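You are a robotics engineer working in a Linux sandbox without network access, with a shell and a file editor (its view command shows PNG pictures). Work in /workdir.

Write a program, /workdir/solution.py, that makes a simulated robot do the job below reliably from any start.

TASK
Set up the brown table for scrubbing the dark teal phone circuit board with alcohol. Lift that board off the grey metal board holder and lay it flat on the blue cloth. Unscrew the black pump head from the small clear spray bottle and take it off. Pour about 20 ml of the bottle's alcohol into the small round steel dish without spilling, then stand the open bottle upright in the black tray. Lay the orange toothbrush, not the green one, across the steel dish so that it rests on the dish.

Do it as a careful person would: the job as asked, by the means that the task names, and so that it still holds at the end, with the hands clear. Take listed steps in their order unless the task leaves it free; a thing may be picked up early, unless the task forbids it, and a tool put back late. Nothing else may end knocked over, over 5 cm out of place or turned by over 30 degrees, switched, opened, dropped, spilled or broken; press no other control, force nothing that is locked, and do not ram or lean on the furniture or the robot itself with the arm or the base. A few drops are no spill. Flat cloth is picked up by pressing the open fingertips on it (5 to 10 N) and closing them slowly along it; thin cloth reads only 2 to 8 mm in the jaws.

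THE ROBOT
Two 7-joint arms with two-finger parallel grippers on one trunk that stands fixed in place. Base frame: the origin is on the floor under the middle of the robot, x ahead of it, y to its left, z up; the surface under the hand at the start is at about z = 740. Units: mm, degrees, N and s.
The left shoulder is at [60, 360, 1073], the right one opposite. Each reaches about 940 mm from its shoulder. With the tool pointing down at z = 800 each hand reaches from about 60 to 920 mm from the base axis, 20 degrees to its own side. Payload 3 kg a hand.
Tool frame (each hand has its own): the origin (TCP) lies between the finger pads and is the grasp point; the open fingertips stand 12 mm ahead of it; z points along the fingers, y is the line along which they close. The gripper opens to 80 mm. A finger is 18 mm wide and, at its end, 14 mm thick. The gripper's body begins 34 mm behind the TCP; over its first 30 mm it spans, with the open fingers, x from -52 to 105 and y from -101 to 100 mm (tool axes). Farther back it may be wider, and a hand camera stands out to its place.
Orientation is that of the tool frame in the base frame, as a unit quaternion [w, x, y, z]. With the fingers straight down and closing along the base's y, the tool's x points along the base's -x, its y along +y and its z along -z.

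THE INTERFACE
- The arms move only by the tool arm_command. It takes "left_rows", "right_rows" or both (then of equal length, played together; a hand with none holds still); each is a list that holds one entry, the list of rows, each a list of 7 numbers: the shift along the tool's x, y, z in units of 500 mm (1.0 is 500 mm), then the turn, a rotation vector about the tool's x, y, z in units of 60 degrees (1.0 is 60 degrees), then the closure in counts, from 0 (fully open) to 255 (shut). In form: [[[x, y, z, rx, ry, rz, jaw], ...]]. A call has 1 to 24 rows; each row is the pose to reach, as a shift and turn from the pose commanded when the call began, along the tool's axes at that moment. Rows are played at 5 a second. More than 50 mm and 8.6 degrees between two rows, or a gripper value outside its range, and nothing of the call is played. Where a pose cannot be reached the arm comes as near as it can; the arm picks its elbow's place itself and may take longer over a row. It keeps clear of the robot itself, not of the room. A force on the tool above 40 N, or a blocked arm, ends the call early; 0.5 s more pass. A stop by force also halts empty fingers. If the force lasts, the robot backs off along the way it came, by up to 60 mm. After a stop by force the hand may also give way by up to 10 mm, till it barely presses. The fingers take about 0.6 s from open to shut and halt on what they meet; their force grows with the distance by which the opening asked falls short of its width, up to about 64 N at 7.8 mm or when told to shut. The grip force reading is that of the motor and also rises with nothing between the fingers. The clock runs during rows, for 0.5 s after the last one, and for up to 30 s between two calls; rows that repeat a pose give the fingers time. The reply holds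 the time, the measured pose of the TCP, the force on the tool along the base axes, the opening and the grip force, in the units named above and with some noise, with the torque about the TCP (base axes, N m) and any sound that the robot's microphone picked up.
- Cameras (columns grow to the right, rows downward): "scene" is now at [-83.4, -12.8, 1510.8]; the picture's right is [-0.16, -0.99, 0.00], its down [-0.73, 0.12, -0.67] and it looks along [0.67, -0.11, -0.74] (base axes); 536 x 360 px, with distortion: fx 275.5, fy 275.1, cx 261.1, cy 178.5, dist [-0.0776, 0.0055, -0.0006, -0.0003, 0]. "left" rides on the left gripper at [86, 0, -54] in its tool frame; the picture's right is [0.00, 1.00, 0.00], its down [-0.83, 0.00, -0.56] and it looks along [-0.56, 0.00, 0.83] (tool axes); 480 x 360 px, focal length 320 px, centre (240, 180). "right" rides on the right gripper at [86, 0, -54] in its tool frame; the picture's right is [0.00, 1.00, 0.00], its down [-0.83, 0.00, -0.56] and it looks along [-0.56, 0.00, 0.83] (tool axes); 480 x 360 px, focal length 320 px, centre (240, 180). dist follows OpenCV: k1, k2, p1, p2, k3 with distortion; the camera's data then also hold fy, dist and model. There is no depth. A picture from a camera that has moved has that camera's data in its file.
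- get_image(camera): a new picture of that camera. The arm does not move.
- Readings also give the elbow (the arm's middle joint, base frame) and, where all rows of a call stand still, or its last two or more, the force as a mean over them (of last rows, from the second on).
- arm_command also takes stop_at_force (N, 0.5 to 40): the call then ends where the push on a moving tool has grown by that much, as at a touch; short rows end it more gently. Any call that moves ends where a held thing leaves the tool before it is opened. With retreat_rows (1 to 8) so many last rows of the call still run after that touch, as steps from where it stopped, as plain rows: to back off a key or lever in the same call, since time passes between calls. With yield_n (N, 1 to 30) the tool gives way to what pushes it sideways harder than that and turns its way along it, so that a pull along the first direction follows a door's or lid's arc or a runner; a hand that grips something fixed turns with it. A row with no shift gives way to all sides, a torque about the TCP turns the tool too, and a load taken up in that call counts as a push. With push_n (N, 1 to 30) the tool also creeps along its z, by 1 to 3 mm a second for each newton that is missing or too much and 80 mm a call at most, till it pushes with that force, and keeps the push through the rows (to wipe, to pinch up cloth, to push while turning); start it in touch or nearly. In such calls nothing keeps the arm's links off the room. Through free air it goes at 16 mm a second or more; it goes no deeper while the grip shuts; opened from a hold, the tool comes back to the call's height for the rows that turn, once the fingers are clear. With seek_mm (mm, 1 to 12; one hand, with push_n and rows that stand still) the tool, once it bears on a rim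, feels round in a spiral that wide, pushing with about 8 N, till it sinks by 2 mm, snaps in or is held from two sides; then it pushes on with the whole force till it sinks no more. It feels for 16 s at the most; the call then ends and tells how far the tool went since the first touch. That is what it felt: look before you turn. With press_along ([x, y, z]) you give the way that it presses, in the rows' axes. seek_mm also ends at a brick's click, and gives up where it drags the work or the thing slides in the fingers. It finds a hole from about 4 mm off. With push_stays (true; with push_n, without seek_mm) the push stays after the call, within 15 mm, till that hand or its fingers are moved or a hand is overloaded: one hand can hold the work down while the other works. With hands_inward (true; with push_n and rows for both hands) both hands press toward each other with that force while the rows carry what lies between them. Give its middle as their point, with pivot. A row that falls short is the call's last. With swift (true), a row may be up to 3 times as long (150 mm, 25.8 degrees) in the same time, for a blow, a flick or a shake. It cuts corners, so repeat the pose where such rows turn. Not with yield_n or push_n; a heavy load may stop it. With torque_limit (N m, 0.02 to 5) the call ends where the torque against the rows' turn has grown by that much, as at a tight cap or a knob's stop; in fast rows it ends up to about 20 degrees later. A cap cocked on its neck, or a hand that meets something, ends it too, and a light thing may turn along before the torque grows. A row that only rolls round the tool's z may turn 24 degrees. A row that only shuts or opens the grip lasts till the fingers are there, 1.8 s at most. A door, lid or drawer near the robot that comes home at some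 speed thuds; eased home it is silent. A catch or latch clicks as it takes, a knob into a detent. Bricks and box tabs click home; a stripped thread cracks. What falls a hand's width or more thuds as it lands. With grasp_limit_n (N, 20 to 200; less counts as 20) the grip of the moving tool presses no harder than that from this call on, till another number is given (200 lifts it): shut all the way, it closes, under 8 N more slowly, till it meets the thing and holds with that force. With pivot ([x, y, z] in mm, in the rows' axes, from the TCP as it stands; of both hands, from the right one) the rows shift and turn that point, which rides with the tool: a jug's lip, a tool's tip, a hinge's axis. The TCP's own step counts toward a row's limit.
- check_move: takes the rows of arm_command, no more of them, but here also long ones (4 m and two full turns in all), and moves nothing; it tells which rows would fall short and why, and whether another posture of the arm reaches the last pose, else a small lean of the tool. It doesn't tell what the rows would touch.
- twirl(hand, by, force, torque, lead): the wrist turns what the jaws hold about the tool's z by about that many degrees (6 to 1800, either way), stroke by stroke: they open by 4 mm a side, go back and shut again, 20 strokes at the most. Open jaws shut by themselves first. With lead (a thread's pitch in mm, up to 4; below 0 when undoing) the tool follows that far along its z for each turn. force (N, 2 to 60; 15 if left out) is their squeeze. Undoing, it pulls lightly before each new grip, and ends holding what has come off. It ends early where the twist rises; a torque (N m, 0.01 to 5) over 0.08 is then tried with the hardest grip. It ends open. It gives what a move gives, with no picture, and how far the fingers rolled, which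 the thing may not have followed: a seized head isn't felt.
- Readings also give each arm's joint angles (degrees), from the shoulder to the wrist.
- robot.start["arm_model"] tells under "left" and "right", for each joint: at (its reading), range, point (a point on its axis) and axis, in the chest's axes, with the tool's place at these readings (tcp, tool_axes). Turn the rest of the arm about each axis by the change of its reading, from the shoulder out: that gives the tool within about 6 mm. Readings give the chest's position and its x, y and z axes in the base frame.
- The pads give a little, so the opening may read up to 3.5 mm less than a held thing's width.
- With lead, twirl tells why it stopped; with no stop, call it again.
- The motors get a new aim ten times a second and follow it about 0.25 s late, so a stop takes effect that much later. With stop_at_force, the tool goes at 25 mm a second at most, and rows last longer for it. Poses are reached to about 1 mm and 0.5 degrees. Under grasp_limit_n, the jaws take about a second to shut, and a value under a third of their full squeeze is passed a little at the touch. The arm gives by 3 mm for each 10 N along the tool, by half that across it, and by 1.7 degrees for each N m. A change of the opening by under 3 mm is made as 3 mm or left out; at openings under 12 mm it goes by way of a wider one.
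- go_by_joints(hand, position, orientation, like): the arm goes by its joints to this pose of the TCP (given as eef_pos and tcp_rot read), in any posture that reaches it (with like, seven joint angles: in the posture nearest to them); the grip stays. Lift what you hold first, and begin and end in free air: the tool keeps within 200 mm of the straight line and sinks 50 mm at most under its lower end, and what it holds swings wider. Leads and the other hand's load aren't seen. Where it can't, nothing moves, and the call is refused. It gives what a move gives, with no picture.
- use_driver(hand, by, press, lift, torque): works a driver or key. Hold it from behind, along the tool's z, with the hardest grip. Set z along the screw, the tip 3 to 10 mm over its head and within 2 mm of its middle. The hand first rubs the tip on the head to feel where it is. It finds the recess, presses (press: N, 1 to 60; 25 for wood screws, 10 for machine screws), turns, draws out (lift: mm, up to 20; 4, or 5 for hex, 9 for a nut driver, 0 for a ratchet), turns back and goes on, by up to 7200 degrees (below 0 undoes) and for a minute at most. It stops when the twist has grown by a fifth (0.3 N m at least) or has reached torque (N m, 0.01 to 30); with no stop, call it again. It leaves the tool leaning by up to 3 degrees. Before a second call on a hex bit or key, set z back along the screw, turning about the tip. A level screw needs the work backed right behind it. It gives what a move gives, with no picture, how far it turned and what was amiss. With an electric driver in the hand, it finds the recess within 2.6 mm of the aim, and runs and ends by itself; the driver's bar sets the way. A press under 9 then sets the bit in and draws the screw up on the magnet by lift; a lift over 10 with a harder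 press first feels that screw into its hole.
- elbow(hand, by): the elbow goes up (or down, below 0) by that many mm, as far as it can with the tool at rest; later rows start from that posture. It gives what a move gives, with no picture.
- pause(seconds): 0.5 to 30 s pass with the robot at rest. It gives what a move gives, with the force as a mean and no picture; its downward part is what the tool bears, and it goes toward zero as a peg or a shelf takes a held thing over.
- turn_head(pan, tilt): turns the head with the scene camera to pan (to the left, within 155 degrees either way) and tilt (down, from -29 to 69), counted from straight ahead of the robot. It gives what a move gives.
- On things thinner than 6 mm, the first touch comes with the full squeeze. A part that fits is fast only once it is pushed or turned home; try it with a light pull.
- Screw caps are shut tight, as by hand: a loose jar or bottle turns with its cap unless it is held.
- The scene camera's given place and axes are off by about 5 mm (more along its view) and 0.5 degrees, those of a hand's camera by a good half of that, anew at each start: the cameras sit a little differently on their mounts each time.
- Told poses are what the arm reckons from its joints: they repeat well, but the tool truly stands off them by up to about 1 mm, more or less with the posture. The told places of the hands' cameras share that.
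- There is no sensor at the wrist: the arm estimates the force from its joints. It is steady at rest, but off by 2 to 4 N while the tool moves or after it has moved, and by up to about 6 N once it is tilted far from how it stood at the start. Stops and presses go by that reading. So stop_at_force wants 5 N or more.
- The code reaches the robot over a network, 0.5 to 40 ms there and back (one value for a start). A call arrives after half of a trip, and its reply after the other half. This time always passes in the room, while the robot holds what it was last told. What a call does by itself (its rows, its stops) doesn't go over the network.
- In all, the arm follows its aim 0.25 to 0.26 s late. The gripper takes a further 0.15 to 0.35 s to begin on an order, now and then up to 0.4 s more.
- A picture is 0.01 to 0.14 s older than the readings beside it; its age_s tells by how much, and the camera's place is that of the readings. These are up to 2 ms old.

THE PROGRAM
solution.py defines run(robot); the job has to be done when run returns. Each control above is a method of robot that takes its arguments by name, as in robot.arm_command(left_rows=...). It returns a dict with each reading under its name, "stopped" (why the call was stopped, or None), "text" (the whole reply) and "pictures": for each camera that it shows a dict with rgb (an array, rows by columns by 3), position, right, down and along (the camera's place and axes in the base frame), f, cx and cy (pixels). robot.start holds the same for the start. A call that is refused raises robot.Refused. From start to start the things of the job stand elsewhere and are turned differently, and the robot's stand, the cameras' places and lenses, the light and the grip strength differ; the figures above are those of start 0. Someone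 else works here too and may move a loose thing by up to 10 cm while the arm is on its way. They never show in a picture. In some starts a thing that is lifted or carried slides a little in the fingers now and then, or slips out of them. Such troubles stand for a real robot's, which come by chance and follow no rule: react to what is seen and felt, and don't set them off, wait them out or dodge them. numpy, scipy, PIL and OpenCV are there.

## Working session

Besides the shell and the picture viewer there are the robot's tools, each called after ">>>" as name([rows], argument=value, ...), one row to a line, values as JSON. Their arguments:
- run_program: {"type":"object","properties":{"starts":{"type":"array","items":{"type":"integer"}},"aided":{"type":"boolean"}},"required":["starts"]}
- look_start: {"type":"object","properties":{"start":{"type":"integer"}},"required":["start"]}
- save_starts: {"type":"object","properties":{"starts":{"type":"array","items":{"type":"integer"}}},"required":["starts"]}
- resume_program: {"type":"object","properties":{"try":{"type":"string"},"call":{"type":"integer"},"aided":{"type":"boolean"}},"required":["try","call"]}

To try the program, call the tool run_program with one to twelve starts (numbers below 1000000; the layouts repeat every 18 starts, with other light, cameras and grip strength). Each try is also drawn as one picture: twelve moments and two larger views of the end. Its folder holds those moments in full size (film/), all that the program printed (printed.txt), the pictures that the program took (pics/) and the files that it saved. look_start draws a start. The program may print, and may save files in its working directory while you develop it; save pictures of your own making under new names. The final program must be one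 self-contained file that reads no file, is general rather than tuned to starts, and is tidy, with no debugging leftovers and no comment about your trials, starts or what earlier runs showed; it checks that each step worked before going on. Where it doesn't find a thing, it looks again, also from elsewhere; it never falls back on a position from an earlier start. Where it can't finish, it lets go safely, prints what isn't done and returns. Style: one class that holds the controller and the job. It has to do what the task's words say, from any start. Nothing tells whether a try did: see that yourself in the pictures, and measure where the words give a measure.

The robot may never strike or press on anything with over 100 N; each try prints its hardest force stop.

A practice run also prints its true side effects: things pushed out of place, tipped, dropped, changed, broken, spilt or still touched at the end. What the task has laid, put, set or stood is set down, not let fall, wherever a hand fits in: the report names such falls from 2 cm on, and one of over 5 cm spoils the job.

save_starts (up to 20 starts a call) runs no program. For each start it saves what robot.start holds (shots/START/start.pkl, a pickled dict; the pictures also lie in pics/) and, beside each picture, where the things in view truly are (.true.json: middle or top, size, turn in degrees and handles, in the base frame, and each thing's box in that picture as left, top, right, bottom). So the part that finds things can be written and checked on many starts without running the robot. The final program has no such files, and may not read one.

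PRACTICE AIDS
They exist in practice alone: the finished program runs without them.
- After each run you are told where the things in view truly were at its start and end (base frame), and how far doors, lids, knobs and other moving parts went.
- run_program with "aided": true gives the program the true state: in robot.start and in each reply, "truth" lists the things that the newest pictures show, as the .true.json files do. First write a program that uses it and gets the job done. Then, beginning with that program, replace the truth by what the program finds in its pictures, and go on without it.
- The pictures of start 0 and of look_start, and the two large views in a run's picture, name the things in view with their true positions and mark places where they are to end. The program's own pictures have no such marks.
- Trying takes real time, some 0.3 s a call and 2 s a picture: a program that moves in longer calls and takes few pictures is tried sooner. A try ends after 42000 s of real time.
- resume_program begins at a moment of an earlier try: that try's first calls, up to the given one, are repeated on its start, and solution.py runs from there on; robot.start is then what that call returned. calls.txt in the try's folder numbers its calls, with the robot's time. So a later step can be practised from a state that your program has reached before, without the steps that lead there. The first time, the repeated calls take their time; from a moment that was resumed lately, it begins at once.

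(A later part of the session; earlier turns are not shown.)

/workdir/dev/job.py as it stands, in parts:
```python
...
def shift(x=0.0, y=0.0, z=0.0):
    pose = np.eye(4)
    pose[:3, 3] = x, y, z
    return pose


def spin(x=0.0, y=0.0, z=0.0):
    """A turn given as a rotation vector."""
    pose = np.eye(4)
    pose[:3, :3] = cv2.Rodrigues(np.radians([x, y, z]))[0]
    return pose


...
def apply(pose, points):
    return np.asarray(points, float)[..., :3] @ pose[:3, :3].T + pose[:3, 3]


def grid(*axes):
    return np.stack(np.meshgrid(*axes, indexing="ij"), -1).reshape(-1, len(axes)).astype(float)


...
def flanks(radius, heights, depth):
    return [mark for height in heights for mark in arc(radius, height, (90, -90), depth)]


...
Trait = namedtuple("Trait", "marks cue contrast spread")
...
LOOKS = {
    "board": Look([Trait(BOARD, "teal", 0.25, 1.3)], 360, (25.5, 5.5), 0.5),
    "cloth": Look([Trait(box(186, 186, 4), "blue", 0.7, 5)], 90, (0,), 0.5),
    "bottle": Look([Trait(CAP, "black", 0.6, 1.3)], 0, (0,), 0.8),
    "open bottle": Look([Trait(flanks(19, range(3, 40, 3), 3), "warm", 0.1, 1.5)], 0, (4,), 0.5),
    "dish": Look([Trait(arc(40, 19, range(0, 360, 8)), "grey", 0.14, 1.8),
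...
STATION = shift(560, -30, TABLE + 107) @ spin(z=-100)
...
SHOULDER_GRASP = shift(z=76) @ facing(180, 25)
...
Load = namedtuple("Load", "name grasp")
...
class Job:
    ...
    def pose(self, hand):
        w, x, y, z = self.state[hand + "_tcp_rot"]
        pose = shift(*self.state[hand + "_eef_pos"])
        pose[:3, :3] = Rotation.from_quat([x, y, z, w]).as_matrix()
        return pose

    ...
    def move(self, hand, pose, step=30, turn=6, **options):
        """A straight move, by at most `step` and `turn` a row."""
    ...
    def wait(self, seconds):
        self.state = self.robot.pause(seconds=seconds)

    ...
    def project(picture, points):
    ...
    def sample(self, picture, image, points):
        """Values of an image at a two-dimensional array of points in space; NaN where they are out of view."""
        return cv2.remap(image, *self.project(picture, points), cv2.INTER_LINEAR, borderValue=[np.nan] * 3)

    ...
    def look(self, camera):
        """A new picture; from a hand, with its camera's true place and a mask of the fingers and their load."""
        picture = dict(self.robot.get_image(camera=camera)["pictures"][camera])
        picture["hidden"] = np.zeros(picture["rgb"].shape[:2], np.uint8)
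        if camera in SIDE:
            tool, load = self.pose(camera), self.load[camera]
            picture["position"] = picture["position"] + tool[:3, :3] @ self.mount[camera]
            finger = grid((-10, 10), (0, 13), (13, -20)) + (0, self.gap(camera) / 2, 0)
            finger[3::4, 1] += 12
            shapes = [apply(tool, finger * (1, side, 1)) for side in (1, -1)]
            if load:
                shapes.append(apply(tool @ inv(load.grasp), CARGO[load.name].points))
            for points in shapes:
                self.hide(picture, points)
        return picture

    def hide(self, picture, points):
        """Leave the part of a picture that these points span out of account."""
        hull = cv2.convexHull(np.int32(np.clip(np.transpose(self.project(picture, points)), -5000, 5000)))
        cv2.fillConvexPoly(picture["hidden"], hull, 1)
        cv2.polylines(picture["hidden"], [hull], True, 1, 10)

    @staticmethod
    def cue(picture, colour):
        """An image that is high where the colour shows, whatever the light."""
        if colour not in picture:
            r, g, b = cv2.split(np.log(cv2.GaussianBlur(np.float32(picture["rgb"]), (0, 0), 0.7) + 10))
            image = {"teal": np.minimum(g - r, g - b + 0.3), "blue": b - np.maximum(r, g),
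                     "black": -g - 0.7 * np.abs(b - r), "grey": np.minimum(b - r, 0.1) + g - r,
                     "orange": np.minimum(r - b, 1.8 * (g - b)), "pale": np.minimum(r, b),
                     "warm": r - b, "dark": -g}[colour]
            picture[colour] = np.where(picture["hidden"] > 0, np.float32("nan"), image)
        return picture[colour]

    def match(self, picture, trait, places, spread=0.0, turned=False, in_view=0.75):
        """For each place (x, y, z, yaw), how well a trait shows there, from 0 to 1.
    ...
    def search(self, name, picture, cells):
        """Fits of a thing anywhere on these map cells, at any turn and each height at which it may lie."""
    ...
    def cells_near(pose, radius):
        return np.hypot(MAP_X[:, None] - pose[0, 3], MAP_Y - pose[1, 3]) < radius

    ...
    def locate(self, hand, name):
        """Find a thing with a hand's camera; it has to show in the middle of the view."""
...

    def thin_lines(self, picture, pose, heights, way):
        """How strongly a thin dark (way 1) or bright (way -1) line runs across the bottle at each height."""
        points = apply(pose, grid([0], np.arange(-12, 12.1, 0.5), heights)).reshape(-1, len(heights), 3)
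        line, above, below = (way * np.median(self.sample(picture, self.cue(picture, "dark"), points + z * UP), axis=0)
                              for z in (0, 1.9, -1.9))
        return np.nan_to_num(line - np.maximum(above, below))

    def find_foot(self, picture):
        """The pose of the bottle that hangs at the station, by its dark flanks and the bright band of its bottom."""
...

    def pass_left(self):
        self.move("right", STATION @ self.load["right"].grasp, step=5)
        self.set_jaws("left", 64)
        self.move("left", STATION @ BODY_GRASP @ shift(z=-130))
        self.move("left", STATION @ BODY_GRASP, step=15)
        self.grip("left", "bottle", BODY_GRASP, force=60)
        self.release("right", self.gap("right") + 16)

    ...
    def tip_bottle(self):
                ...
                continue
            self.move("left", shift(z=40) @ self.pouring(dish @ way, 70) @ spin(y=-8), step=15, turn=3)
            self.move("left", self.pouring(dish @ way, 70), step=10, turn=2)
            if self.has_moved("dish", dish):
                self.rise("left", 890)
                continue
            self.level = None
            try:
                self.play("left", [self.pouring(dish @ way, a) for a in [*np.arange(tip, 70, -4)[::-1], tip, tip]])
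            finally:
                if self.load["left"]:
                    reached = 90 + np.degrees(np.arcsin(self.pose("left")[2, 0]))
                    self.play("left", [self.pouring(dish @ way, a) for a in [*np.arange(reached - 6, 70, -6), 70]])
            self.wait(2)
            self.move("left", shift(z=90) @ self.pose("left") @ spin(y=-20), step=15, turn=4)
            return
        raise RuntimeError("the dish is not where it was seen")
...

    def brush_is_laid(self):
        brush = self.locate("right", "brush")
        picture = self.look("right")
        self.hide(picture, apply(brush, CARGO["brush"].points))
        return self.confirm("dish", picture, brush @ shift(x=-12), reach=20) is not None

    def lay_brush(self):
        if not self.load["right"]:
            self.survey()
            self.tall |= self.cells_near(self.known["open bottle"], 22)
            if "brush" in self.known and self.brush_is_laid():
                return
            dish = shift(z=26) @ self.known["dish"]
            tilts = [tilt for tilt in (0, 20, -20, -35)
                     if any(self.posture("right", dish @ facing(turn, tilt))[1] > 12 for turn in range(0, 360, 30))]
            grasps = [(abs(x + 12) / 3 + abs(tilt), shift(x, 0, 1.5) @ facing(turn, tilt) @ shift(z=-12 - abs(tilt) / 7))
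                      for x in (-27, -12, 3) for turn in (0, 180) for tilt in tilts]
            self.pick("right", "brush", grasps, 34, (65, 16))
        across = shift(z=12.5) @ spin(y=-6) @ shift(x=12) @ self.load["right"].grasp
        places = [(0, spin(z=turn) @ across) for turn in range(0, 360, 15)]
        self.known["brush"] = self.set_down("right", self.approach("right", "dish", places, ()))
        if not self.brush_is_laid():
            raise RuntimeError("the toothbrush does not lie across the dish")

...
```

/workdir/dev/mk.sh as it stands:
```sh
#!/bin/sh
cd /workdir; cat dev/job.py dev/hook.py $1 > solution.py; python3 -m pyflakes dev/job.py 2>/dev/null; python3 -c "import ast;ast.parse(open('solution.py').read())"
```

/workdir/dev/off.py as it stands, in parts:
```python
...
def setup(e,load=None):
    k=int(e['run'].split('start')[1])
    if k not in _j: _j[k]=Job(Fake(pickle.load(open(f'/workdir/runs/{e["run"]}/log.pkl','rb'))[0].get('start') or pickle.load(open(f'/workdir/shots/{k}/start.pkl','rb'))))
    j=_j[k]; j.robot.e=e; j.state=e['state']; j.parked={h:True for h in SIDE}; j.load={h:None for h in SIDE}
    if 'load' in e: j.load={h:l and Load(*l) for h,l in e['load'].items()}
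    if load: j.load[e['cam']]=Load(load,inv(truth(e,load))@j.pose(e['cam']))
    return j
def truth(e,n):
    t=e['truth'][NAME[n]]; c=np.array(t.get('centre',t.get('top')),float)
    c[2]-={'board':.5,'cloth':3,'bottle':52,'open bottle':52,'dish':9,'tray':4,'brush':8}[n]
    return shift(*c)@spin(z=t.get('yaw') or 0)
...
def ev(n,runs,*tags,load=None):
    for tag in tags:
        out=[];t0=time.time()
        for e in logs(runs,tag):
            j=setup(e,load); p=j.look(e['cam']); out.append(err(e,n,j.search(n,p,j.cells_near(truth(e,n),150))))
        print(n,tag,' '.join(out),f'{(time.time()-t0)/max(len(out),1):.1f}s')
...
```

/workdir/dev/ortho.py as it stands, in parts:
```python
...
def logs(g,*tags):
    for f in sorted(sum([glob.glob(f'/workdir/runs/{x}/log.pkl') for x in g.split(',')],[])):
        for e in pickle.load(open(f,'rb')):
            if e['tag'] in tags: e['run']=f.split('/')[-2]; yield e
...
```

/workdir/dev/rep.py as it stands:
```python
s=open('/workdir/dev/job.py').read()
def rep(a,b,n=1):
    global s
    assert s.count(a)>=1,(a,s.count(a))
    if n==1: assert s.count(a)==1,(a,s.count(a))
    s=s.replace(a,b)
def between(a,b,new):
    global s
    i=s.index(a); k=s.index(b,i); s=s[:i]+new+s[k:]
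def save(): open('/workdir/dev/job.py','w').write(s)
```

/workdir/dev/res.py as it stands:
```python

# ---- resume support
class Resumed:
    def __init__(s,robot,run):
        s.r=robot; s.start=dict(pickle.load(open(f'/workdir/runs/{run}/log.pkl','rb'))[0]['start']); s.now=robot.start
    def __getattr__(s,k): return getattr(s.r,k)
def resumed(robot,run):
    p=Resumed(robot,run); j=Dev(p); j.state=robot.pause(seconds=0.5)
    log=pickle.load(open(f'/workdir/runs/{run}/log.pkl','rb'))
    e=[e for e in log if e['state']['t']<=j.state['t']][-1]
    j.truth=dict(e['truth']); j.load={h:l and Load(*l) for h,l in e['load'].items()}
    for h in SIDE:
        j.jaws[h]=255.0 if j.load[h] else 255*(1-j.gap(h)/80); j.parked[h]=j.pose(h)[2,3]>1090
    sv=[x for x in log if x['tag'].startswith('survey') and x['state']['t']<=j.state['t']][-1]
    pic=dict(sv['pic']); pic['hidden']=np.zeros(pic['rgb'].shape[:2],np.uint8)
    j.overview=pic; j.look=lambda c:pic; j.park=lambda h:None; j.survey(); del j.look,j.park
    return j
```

View /tmp/o.png

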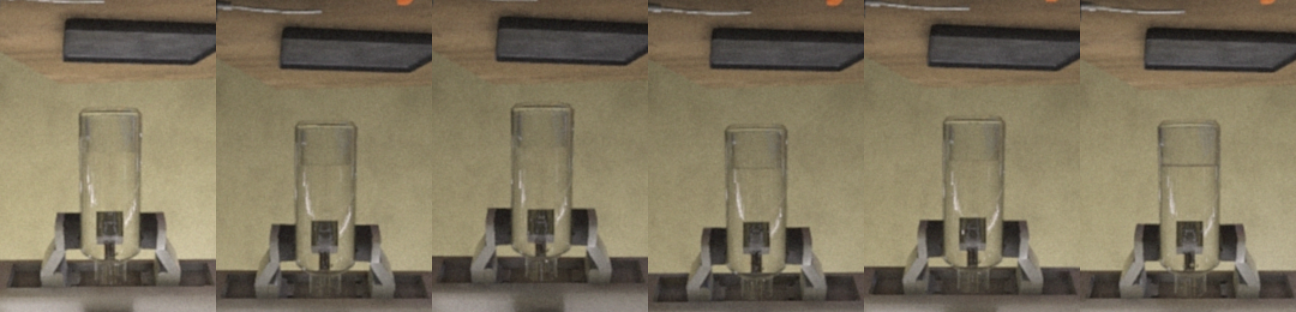

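```bash
cd /workdir && cat dev/t4.py | head -30; cat > /tmp/a.py <<'E'
exec(open('/workdir/dev/off.py').read())
import json
def show(j,p,hi):
    f=j.find_foot(p)
    if f is None: return 'nofoot'
    hs=np.arange(7,hi,.25); l=j.thin_lines(p,f,hs,1); h=hs[l.argmax()]
    return f"{h:.1f}@{p['position'][2]-f[2,3]-h:+.0f}:{l.max():.3f}/{l[np.abs(hs-h)>3].max():.3f}"
for run in ('019_start8','020_start8','020_start9','020_start10','020_start11'):
    print(run,[show(setup(e),setup(e).look('left'),76 if e['state']['t']<150 else 50) for e in logs(run,'read_level:')])
e=list(logs('020_start8','read_level:'))[-1]; j=setup(e)
for f in sorted(glob.glob('/workdir/runs/023_start8/pics/*left.png'))[-5:]:
    p=json.load(open(f[:-3]+'json')); p['rgb']=cv2.imread(f)[...,::-1]; p['hidden']=np.zeros((360,480),np.uint8)
    p['position']=np.array(p['position'])+j.pose('left')[:3,:3]@j.mount['left']
    print(show(j,p,50))
E
python3 /tmp/a.py
```

```text
exec(open('/workdir/dev/off.py').read())
def lev(runs,*tags,n=99):
  last=None
  for e in list(logs(runs,*tags))[:n]:
    j=setup(e); p=j.look('left'); T=truth(e,'bottle'); f=j.find_foot(p)
    F=f if f is not None else shift(*T[:3,3])@spin(z=-100)
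    hs=np.arange(7,72,.25); l=j.thin_lines(p,F,hs,1); h=hs[l.argmax()]; b=j.thin_lines(p,F,np.arange(-15,15,.25)+1.5,-1)
    print(('' if last==e['run'] else '\n'+e['run']),'None' if f is None else '%.1f,%.1f'%tuple((inv(f)@T)[1:3,3]),f'b{b[60]:.2f}/{b[:50].max():.2f} L{h:.1f}({l.max():.2f}/{l[abs(hs-h)>4].max():.2f})',end=' |'); last=e['run']
if __name__=='__main__':
    lev('019_start8','read_level:',n=13); lev('014*,015*,016*,017*','level1'); lev('013*','level0')
019_start8 ['45.8@+7:0.119/0.011', '46.0@-9:0.116/0.016', '20.5@+8:0.090/0.019', '20.8@-4:0.095/0.006', '22.5@+15:0.075/0.029', '20.8@+2:0.074/0.008', 'nofoot', '8.8@+73:0.237/0.169', '9.8@+22:0.101/0.004', '9.0@+18:0.077/0.007', '9.2@+20:0.079/0.007', '13.5@+65:0.081/0.026', '13.2@+52:0.060/0.025', '15.8@+71:0.078/0.027', '9.2@+22:0.088/0.008', '13.2@+61:0.072/0.030', '17.0@+74:0.356/0.035', '14.5@+69:0.078/0.036', '13.0@+56:0.055/0.047', '15.5@+70:0.079/0.033', '9.5@+23:0.097/0.013', '13.8@+62:0.058/0.029', '16.8@+75:0.344/0.024', '14.5@+69:0.067/0.033', '13.5@+65:0.041/0.029', '15.5@+70:0.055/0.043', '9.2@+23:0.094/0.011', '13.0@+61:0.075/0.019', '9.2@+24:0.105/0.009', '14.0@+66:0.093/0.030', '12.5@+55:0.043/0.031', '15.5@+71:0.084/0.038']
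020_start8 ['45.2@+3:0.105/0.018', '45.8@-6:0.126/0.020', '25.2@-2:0.098/0.009', '25.0@-7:0.134/0.007']
020_start9 ['42.8@+7:0.118/0.010', '43.2@-5:0.107/0.011', '21.8@+4:0.147/0.010', '21.8@-2:0.109/0.009']
020_start10 ['42.2@+4:0.164/0.007', '42.8@-8:0.125/0.007', '21.5@+2:0.141/0.011', '21.5@-4:0.150/0.005']
020_start11 ['47.8@+0:0.112/0.007', '48.0@-7:0.121/0.010', '26.0@+1:0.109/0.005', '26.5@-6:0.127/0.005']
7.0@+15:0.010/0.006
23.5@-7:0.026/0.008
9.8@+17:0.009/0.008
24.2@-12:0.041/0.014
23.5@-5:0.013/0.006
```

```bash
cd /workdir && tail -2 runs/023_start8/calls.txt; cat > dev/x_lev.py <<'E'
exec(open('/workdir/dev/res.py').read())
def run(robot):
    j=resumed(robot,'020_start8'); j.load={'left':None,'right':Load('bottle',SHOULDER_GRASP)}; j.jaws={'left':255*(1-64/80),'right':255.}
    ims=[]
    def show(t):
        j.wait(1); p=j.look('left'); f=j.find_foot(p); ims.append(cv2.resize(p['rgb'][60:200,190:290],None,fx=1.3,fy=1.3))
        if f is None: print(t,'nofoot'); return
        hs=np.arange(7,50,.25); l=j.thin_lines(p,f,hs,1); h=hs[l.argmax()]
        print(t,f"{h:.1f}@{p['position'][2]-f[2,3]-h:+.0f}:{l.max():.3f}/{l[np.abs(hs-h)>3].max():.3f}")
    show('same')
    for dz in (1,2,3,-2):
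        j.move('right',shift(z=dz)@STATION@SHOULDER_GRASP); show(dz)
    for a in (3,-3):
        j.move('right',STATION@shift(z=25)@spin(y=a)@shift(z=-25)@SHOULDER_GRASP); show(('tilt',a))
    j.move('right',STATION@spin(z=20)@SHOULDER_GRASP); show('spin')
    j.move('right',STATION@SHOULDER_GRASP); show('back')
    cv2.imwrite('o.png',np.hstack(ims)[...,::-1])
E
dev/mk.sh dev/x_lev.py
```

```text
137 254.1 s pause
138 254.2 s get_image
```

>>> resume_program(try="023_start8", call=138)

```text
start 8: the program ran to its end; ended at 277 s after 27 calls; force stops 0; side effects: spray bottle is still touched; picture: runs/024_start8/film.png
truly, at the start (base frame, mm): phone mainboard middle [532.0, 300.0, 766.0], turned -90.0 degrees; microfibre cloth middle [753.0, -2.0, 743.0], its own corners [[655.0, 91.0, 743.0], [659.0, -95.0, 743.0], [845.0, -92.0, 743.0], [841.0, 93.0, 743.0]], 100% lying open; small spray bottle middle [511.0, -50.0, 792.0], turned -90.0 degrees; steel parts dish middle [523.0, 73.0, 749.0], turned -29.0 degrees; black board tray top [556.0, -290.0, 744.0], turned -108.0 degrees; toothbrush middle [621.0, -28.0, 748.0], turned -100.0 degrees; spray button middle [511.0, -50.0, 865.0], slid to -0.0 (shut 0.0, open 4.0); spray pump head middle [511.0, -50.0, 800.0], turned -90.0 degrees; right holder jaw middle [532.0, 271.0, 757.0], slid to 0.0 (shut -4.0, open 16.0); chip clamp lever middle [480.0, 283.0, 757.0], turned to 0.0 degrees (shut 0.0, open 80.0); left holder jaw middle [532.0, 329.0, 757.0], slid to 0.0 (shut -4.0, open 16.0); circuit board holder middle [512.0, 300.0, 752.0], turned -90.0 degrees; chip clamp slider middle [484.0, 345.0, 757.0], slid to 0.0 (shut 0.0, open 20.0); holder screw knob middle [532.0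, 343.0, 751.0], turned to 0.0 degrees (shut -480.0, open 1920.0); board tray middle [556.0, -290.0, 747.0], turned -108.0 degrees; cotton swab middle [738.0, 379.0, 742.0], turned -138.0 degrees
truly, at the end (base frame, mm): phone mainboard middle [756.0, -7.0, 747.0], turned -60.0 degrees; microfibre cloth middle [753.0, -1.0, 743.0], its own corners [[657.0, 89.0, 743.0], [659.0, -94.0, 743.0], [843.0, -90.0, 743.0], [842.0, 94.0, 743.0]], 100% lying open; small spray bottle middle [561.0, -30.0, 901.0], turned -86.0 degrees; steel parts dish middle [523.0, 73.0, 749.0], turned -29.0 degrees; black board tray top [556.0, -290.0, 744.0], turned -108.0 degrees; toothbrush middle [621.0, -28.0, 748.0], turned -100.0 degrees; spray pump head middle [491.0, -111.0, 753.0], turned 59.0 degrees; spray button middle [435.0, -78.0, 753.0], slid to -0.0 (shut 0.0, open 4.0); right holder jaw middle [532.0, 271.0, 757.0], slid to 0.0 (shut -4.0, open 16.0); chip clamp lever middle [480.0, 283.0, 757.0], turned to 0.0 degrees (shut 0.0, open 80.0); circuit board holder middle [512.0, 300.0, 752.0], turned -90.0 degrees; flat precision screwdriver middle [806.0, 144.0, 746.0], turned 14.0 degrees; left holder jaw middle [532.0, 329.0, 757.0], slid to -0.0 (shut -4.0, open 16.0); cross precision screwdriver middle [821.0, 190.0, 746.0], turned -6.0 degrees; holder screw knob middle [532.0, 343.0, 751.0], turned to -0.0 degrees (shut -480.0, open 1920.0); chip clamp slider middle [484.0, 345.0, 757.0], slid to 0.0 (shut 0.0, open 20.0)
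truly, parts that move: spray button slides from 0 (shut) to 4 (open) mm: -0 at the start, -0 to -0 on the way, -0 at the end; right holder jaw slides from -4 (shut) to 16 (open) mm: 0 at the start, 0 to 0 on the way, 0 at the end; chip clamp lever turns from 0 (shut) to 80 (open) degrees: 0 at the start, 0 to 0 on the way, 0 at the end; left holder jaw slides from -4 (shut) to 16 (open) mm: 0 at the start, 0 to 0 on the way, -0 at the end; chip clamp slider slides from 0 (shut) to 20 (open) mm: 0 at the start, 0 to 0 on the way, 0 at the end; holder screw knob turns from -480 (shut) to 1920 (open) degrees: 0 at the start, 0 to 0 on the way, -0 at the end; cleaner lid turns from 0 (shut) to 105 (open) degrees: -0 at the start, -0 to -0 on the way, -0 at the end; cleaner start button slides from 0 (shut) to 2 (open) mm: -0 at the start, -0 to -0 on the way, -0 at the end
same 24.5@-6:0.016/0.013
1 24.0@-7:0.025/0.012
2 24.0@-8:0.021/0.014
3 24.0@-9:0.026/0.009
-2 29.8@-10:0.011/0.008
[269]   foot None true [262.4  38.1 -66. ]
('tilt', 3) nofoot
('tilt', -3) 23.8@-5:0.036/0.012
spin 24.2@-6:0.014/0.006
back 23.8@-5:0.023/0.016
```

View /workdir/runs/024_start8/o.png

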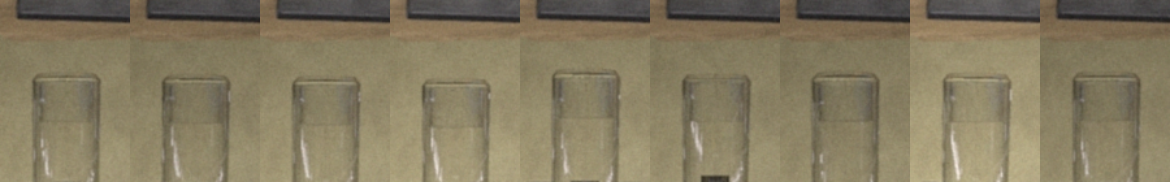

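```bash
cd /workdir && cat > dev/t5.py <<'E'
exec(open('/workdir/dev/off.py').read())
import json
def samples():
    for runs,tag in (('012*,013*','level0'),('014*,015*,016*,017*','level1'),('019*','read_level:'),('020*,025*,026*,027*,028*,029*,03*','read_level:')):
        for k,e in enumerate(logs(runs,tag)):
            if runs=='019*' and k not in(0,1,2,3,5,9,10): continue
            j=setup(e); p=j.look('left'); yield e['run'],e['state']['t']<130 and tag!='level1',j,p
    e=list(logs('020_start8','read_level:'))[-1]; j=setup(e)
    for f in sorted(glob.glob('/workdir/runs/023_start8/pics/*left.png'))[-5:]+sorted(glob.glob('/workdir/runs/024_start8/pics/*left.png'))[-9:]:
        p=json.load(open(f[:-3]+'json')); p['rgb']=cv2.imread(f)[...,::-1]; p['hidden']=np.zeros((360,480),np.uint8)
        p['position']=np.array(p['position'])+j.pose('left')[:3,:3]@j.mount['left']
        yield '023_start8',False,j,p
if __name__=='__main__':
    ims=[];seen=set()
    for run,full,j,p in samples():
        if (run,full) in seen: continue
        f=j.find_foot(p)
        if f is None: continue
        seen.add((run,full))
        pts=apply(f,grid([0],np.arange(-28,28,.5),np.arange(80,-6,-.5))).reshape(112,-1,3).transpose(1,0,2).copy()
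        im=j.sample(p,np.float32(p['rgb']),pts); im=np.nan_to_num(im); m=np.median(im); im=np.uint8(np.clip((im-m)*128/m*2.2+128,0,255))
        cv2.putText(im,run[:3]+' '+run[9:],(0,10),0,.35,(255,0,0)); ims.append(im)
    while len(ims)%11: ims.append(ims[0]*0)
    cv2.imwrite('/tmp/o.png',np.vstack([np.hstack(ims[k:k+11]) for k in range(0,len(ims),11)])[...,::-1])
E
python3 dev/t5.py
```

```text
(no output)
```

View /tmp/o.png

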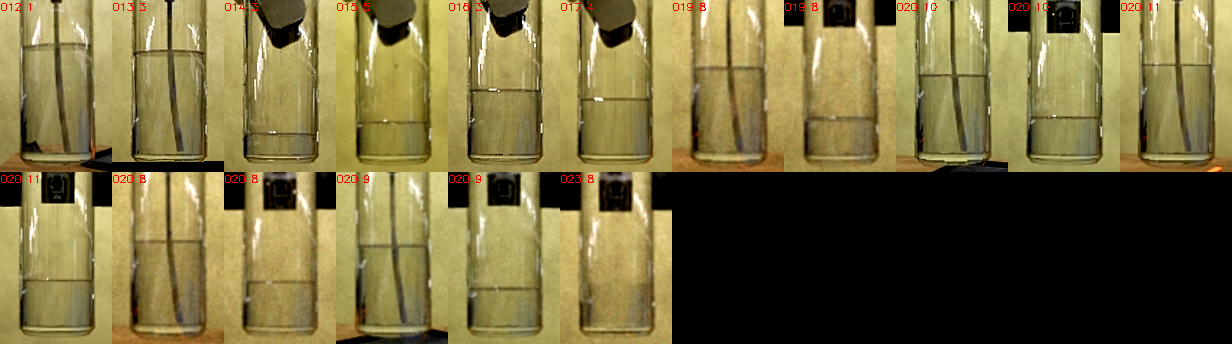

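```bash
cd /workdir && cat > /tmp/a.py <<'E'
__name__='x'
exec(open('/workdir/dev/t5.py').read())
S=[(r,fu,j,p,j.find_foot(p)) for r,fu,j,p in samples()]
S=[s for s in S if s[4] is not None]
def prof(j,p,f,hs,cue,W=14):
    pts=apply(f,grid([0],np.arange(-W,W+.1,.5),hs)).reshape(-1,len(hs),3)
    return j.sample(p,cue,pts)
for name in ('dark','darkred','cool','both'):
    out=[]
    for r,fu,j,p,f in S:
        d=j.cue(p,'dark'); w=j.cue(p,'warm'); cue={'dark':d,'darkred':d-.5*w,'cool':-w,'both':d-w}[name]
        hs=np.arange(9,76 if fu else 48,.25)
        line=j.thin_lines(p,f,hs,1)
        step=np.nan_to_num(np.median(np.mean([prof(j,p,f,hs-z,cue)-prof(j,p,f,hs+z,cue) for z in (1,2,3,4)],0),0))
        s=step; h=hs[s.argmax()]; t=step+line.clip(0); k=hs[t.argmax()]
        out.append((r[:3],round(h-hs[line.argmax()],1),round(s.max(),3),round(s[abs(hs-h)>6].max(),3),k,round(t.max(),3),round(t[abs(hs-k)>5].max(),3),k-hs[line.argmax()]))
    a=np.array([o[1:] for o in out if o[0]!='023']); b=np.array([o[1:] for o in out if o[0]=='023'])
    print(name,'step pos err',np.percentile(a[:,0],[0,10,50,90,100]),'step min',a[:,1].min(),'riv max',a[:,2].max(),'sum min',a[:,4].min(),'riv',a[:,5].max(),'pos',a[:,6].min(),a[:,6].max())
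    print('   023',b[:,3],b[:,4].min(),b[:,5].max())
E
python3 /tmp/a.py
```

```text
dark step pos err [1.   1.68 2.   2.88 4.  ] step min 0.03700000047683716 riv max 0.05400000140070915 sum min 0.057999998331069946 riv 0.05400000140070915 pos 0.0 0.5
   023 [24.25 24.25 25.   24.5  25.75 26.25 24.25 24.5  24.25 24.   24.   24.25
 24.  ] 0.057999998331069946 0.032999999821186066
darkred step pos err [1.   1.2  2.   2.26 3.2 ] step min 0.057999998331069946 riv max 0.04800000041723251 sum min 0.0949999988079071 riv 0.04800000041723251 pos 0.0 2.5
   023 [24.25 24.   25.5  24.25 25.75 25.75 24.25 26.   24.25 24.   24.   24.25
 24.  ] 0.06300000101327896 0.03700000047683716
cool step pos err [-45.2  -28.44   1.     2.8    3.8 ] step min 0.008999999612569809 riv max 0.017000000923871994 sum min 0.08399999886751175 riv 0.02800000086426735 pos -0.5 0.25
   023 [23.25 23.5  22.5  24.25 23.25 24.   23.25 24.25 24.   24.   24.   24.25
 23.5 ] 0.017999999225139618 0.028999999165534973
both step pos err [1.  1.2 2.  2.5 3. ] step min 0.07900000363588333 riv max 0.03500000014901161 sum min 0.12800000607967377 riv 0.04600000008940697 pos 0.0 3.0
   023 [24.25 24.   25.5  24.5  23.5  24.5  24.25 26.   24.25 24.   24.   24.25
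 24.  ] 0.06800000369548798 0.04100000113248825
```

```bash
cd /workdir && cat > /tmp/e.py <<'E'
exec(open('/workdir/dev/rep.py').read())
rep('''            for points in shapes:
                self.hide(picture, points)
        return picture

    def hide(self, picture, points):
        """Leave the part of a picture that these points span out of account."""
        hull = cv2.convexHull(np.int32(np.clip(np.transpose(self.project(picture, points)), -5000, 5000)))
        cv2.fillConvexPoly(picture["hidden"], hull, 1)
        cv2.polylines(picture["hidden"], [hull], True, 1, 10)
''','''            for points in shapes:
                hull = cv2.convexHull(np.int32(np.clip(np.transpose(self.project(picture, points)), -5000, 5000)))
                cv2.fillConvexPoly(picture["hidden"], hull, 1)
                cv2.polylines(picture["hidden"], [hull], True, 1, 10)
        return picture
''')
between('''    def brush_is_laid(self):''','''    def lay_brush''','''    def brush_is_laid(self):
        """Whether the dish shows under the brush's middle. It is partly hidden there, so less of it will do."""
        middle = self.locate("right", "brush") @ shift(x=-12)
        fits = self.search("dish", self.look("right"), self.cells_near(middle, 16))
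        return any(score > 0.7 * LOOKS["dish"].least for score, _ in fits)

''')
between('''    def thin_lines(''','''    def pass_left''','''    def profile(self, picture, colour, pose, heights):
        """A cue's median across the bottle at each height."""
        points = apply(pose, grid([0], np.arange(-13, 13.1, 0.5), heights)).reshape(-1, len(heights), 3)
        return np.nan_to_num(np.median(self.sample(picture, self.cue(picture, colour), points), axis=0))

    def thin_lines(self, picture, pose, heights, way):
        """How strongly a thin dark (way 1) or bright (way -1) line runs across the bottle at each height."""
        line, above, below = (way * self.profile(picture, "dark", pose, heights + z) for z in (0, 1.9, -1.9))
        return (line - np.maximum(above, below)).clip(0)

    def find_foot(self, picture):
        """The pose of the bottle that hangs at the station, by its dark flanks and the bright band of its bottom."""
        steps = np.arange(-20, 20, 0.25)
        places = np.insert(apply(STATION, grid([0], steps, [0])), 3, 0, axis=1)
        scores = self.match(picture, Trait(flanks(19, range(10, 56, 3), 1), "dark", 0.15, 1.2), places)
        if scores.max() < 0.4:
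            return None
        axis = STATION @ shift(y=steps[scores.argmax()])
        band = self.thin_lines(picture, axis, steps + 1.5, -1)
        lowest = steps[np.argmax(band > 0.5 * band.max())]
        return axis @ shift(z=steps[(band * (steps < lowest + 2)).argmax()]) if band.max() > 0.03 else axis

    def find_surface(self, picture, foot, highest):
        """The height under which the bottle looks darker and bluer; a dark line, at times faint, marks it."""
        heights = np.arange(7, highest, 0.25)
        tint = np.mean([self.profile(picture, "wet", foot, heights - z) - self.profile(picture, "wet", foot, heights + z)
                        for z in (1, 2, 3, 4)], axis=0)
        scores = tint + 2 * self.thin_lines(picture, foot, heights, 1)
        return heights[scores.argmax()] if scores.max() > 0.055 else None

''')
rep('''"warm": r - b, "dark": -g}''','''"warm": r - b, "dark": -g, "wet": b - r - g}''')
rep("[*np.arange(tip, 70, -4)[::-1], tip, tip]","[*np.arange(tip, 70, -8)[::-1]] + [tip] * 3")
save()
E
python3 /tmp/e.py; cat > /tmp/a.py <<'E'
__name__='x'
exec(open('/workdir/dev/t5.py').read())
last=None
for r,fu,j,p in samples():
    f=j.find_foot(p); print(('' if last==r else '\n'+r),None if f is None else j.find_surface(p,f,76 if fu else 48),end=''); last=r
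print()
LOOKS['brush']=LOOKS['brush']._replace(heights=(0,13))
ev('brush','019_start8,020_start8,020_start9,020_start10,020_start11','locate:brush')
ev('brush','012*,013*,014*,015*,016*,017*','brush_far')
for e in logs('019_start8,020_start8,020_start10,020_start11','locate:brush'):
    j=setup(e); p=j.look('right'); b=j.search('brush',p,j.cells_near(truth(e,'brush'),150))[0][1]
    print(int(truth(e,'brush')[2,3]),round(j.search('dish',p,j.cells_near(b@shift(x=-12),16))[0][0],2),end=' | ')
E
python3 /tmp/a.py
```

```text
012_start1 58.25
013_start2 13.25 46.75
013_start3 14.25 54.75
013_start4 18.75 7.0
013_start5 18.5 7.0
013_start6 13.5 54.75
013_start7 11.75 44.0
014_start3 13.25
015_start5 19.0
016_start3 34.75
017_start4 30.5
019_start8 46.0 46.0 20.75 21.0 21.0 9.0 9.75
020_start10 42.25 42.75 21.5 21.5
020_start11 47.75 48.25 26.0 26.5
020_start8 45.5 46.0 25.0 25.25
020_start9 43.0 43.5 21.75 21.75
023_start8 23.25 24.25 25.75 24.25 23.75 24.5 24.0 24.5 24.25 24.0 28.0 23.75 24.25 24.25
brush locate:brush -3,-3,z13,a0(0.90/0.67) -1,-2,a1(0.82/0.63) 2,-1,a1(0.86/0.59) -1,-1,a1(0.77/0.59) 1,-1,a2(0.82/0.61) -2,3,a0(0.80/0.61) -1,1,a1(0.84/0.54) 1,1,a0(0.89/0.69) 1,1,a0(0.88/0.60) 1,1,a0(0.88/0.69) 1,1,a0(0.88/0.60) 1,1,a0(0.88/0.68) -0,1,a0(0.88/0.60) 0.4s
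brush brush_far -6,1,z13,a0(0.85/0.59) -1,-1,a-0(0.89/0.59) -0,1,a1(0.82/0.56) 0,-1,a0(0.87/0.58) -1,1,a1(0.86/0.74) 1,2,a-1(0.80/0.60) 1,1,a-0(0.81/0.59) 0.5s
740 0.35 | 753 0.69 | 740 0.31 | 753 0.6 | 740 0.21 | 753 0.69 | 
```

```bash
cd /workdir && cat > /tmp/e.py <<'E'
exec(open('/workdir/dev/rep.py').read())
rep('''        tint = np.mean([self.profile(picture, "wet", foot, heights - z) - self.profile(picture, "wet", foot, heights + z)
                        for z in (1, 2, 3, 4)], axis=0)
        scores = tint + 2 * self.thin_lines(picture, foot, heights, 1)
''','''        below, above = (np.mean([self.profile(picture, "wet", foot, heights + way * z) for z in (1, 2, 3, 4)], axis=0)
                        for way in (-1, 1))
        scores = 0.1 * np.tanh((below - above) / 0.1) + 2 * self.thin_lines(picture, foot, heights, 1)
''')
rep("scores.max() > 0.055","scores.max() > 0.05")
save()
E
python3 /tmp/e.py; sed -i '/^LOOKS/,$d' /tmp/a.py; python3 /tmp/a.py; dev/mk.sh
```

```text
012_start1 58.25
013_start2 47.0 46.75
013_start3 55.25 54.75
013_start4 53.5 53.75
013_start5 43.0 43.5
013_start6 55.25 54.75
013_start7 43.75 43.75
014_start3 13.25
015_start5 19.0
016_start3 34.75
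017_start4 30.5
019_start8 45.75 46.0 20.75 21.0 21.0 9.0 9.75
020_start10 42.25 42.75 21.5 21.5
020_start11 47.75 48.25 26.0 26.5
020_start8 45.5 46.0 25.0 25.25
020_start9 43.0 43.5 21.75 21.75
023_start8 23.25 24.25 25.75 24.25 23.5 24.5 24.0 24.5 24.0 24.0 28.0 23.75 24.25 24.25
```

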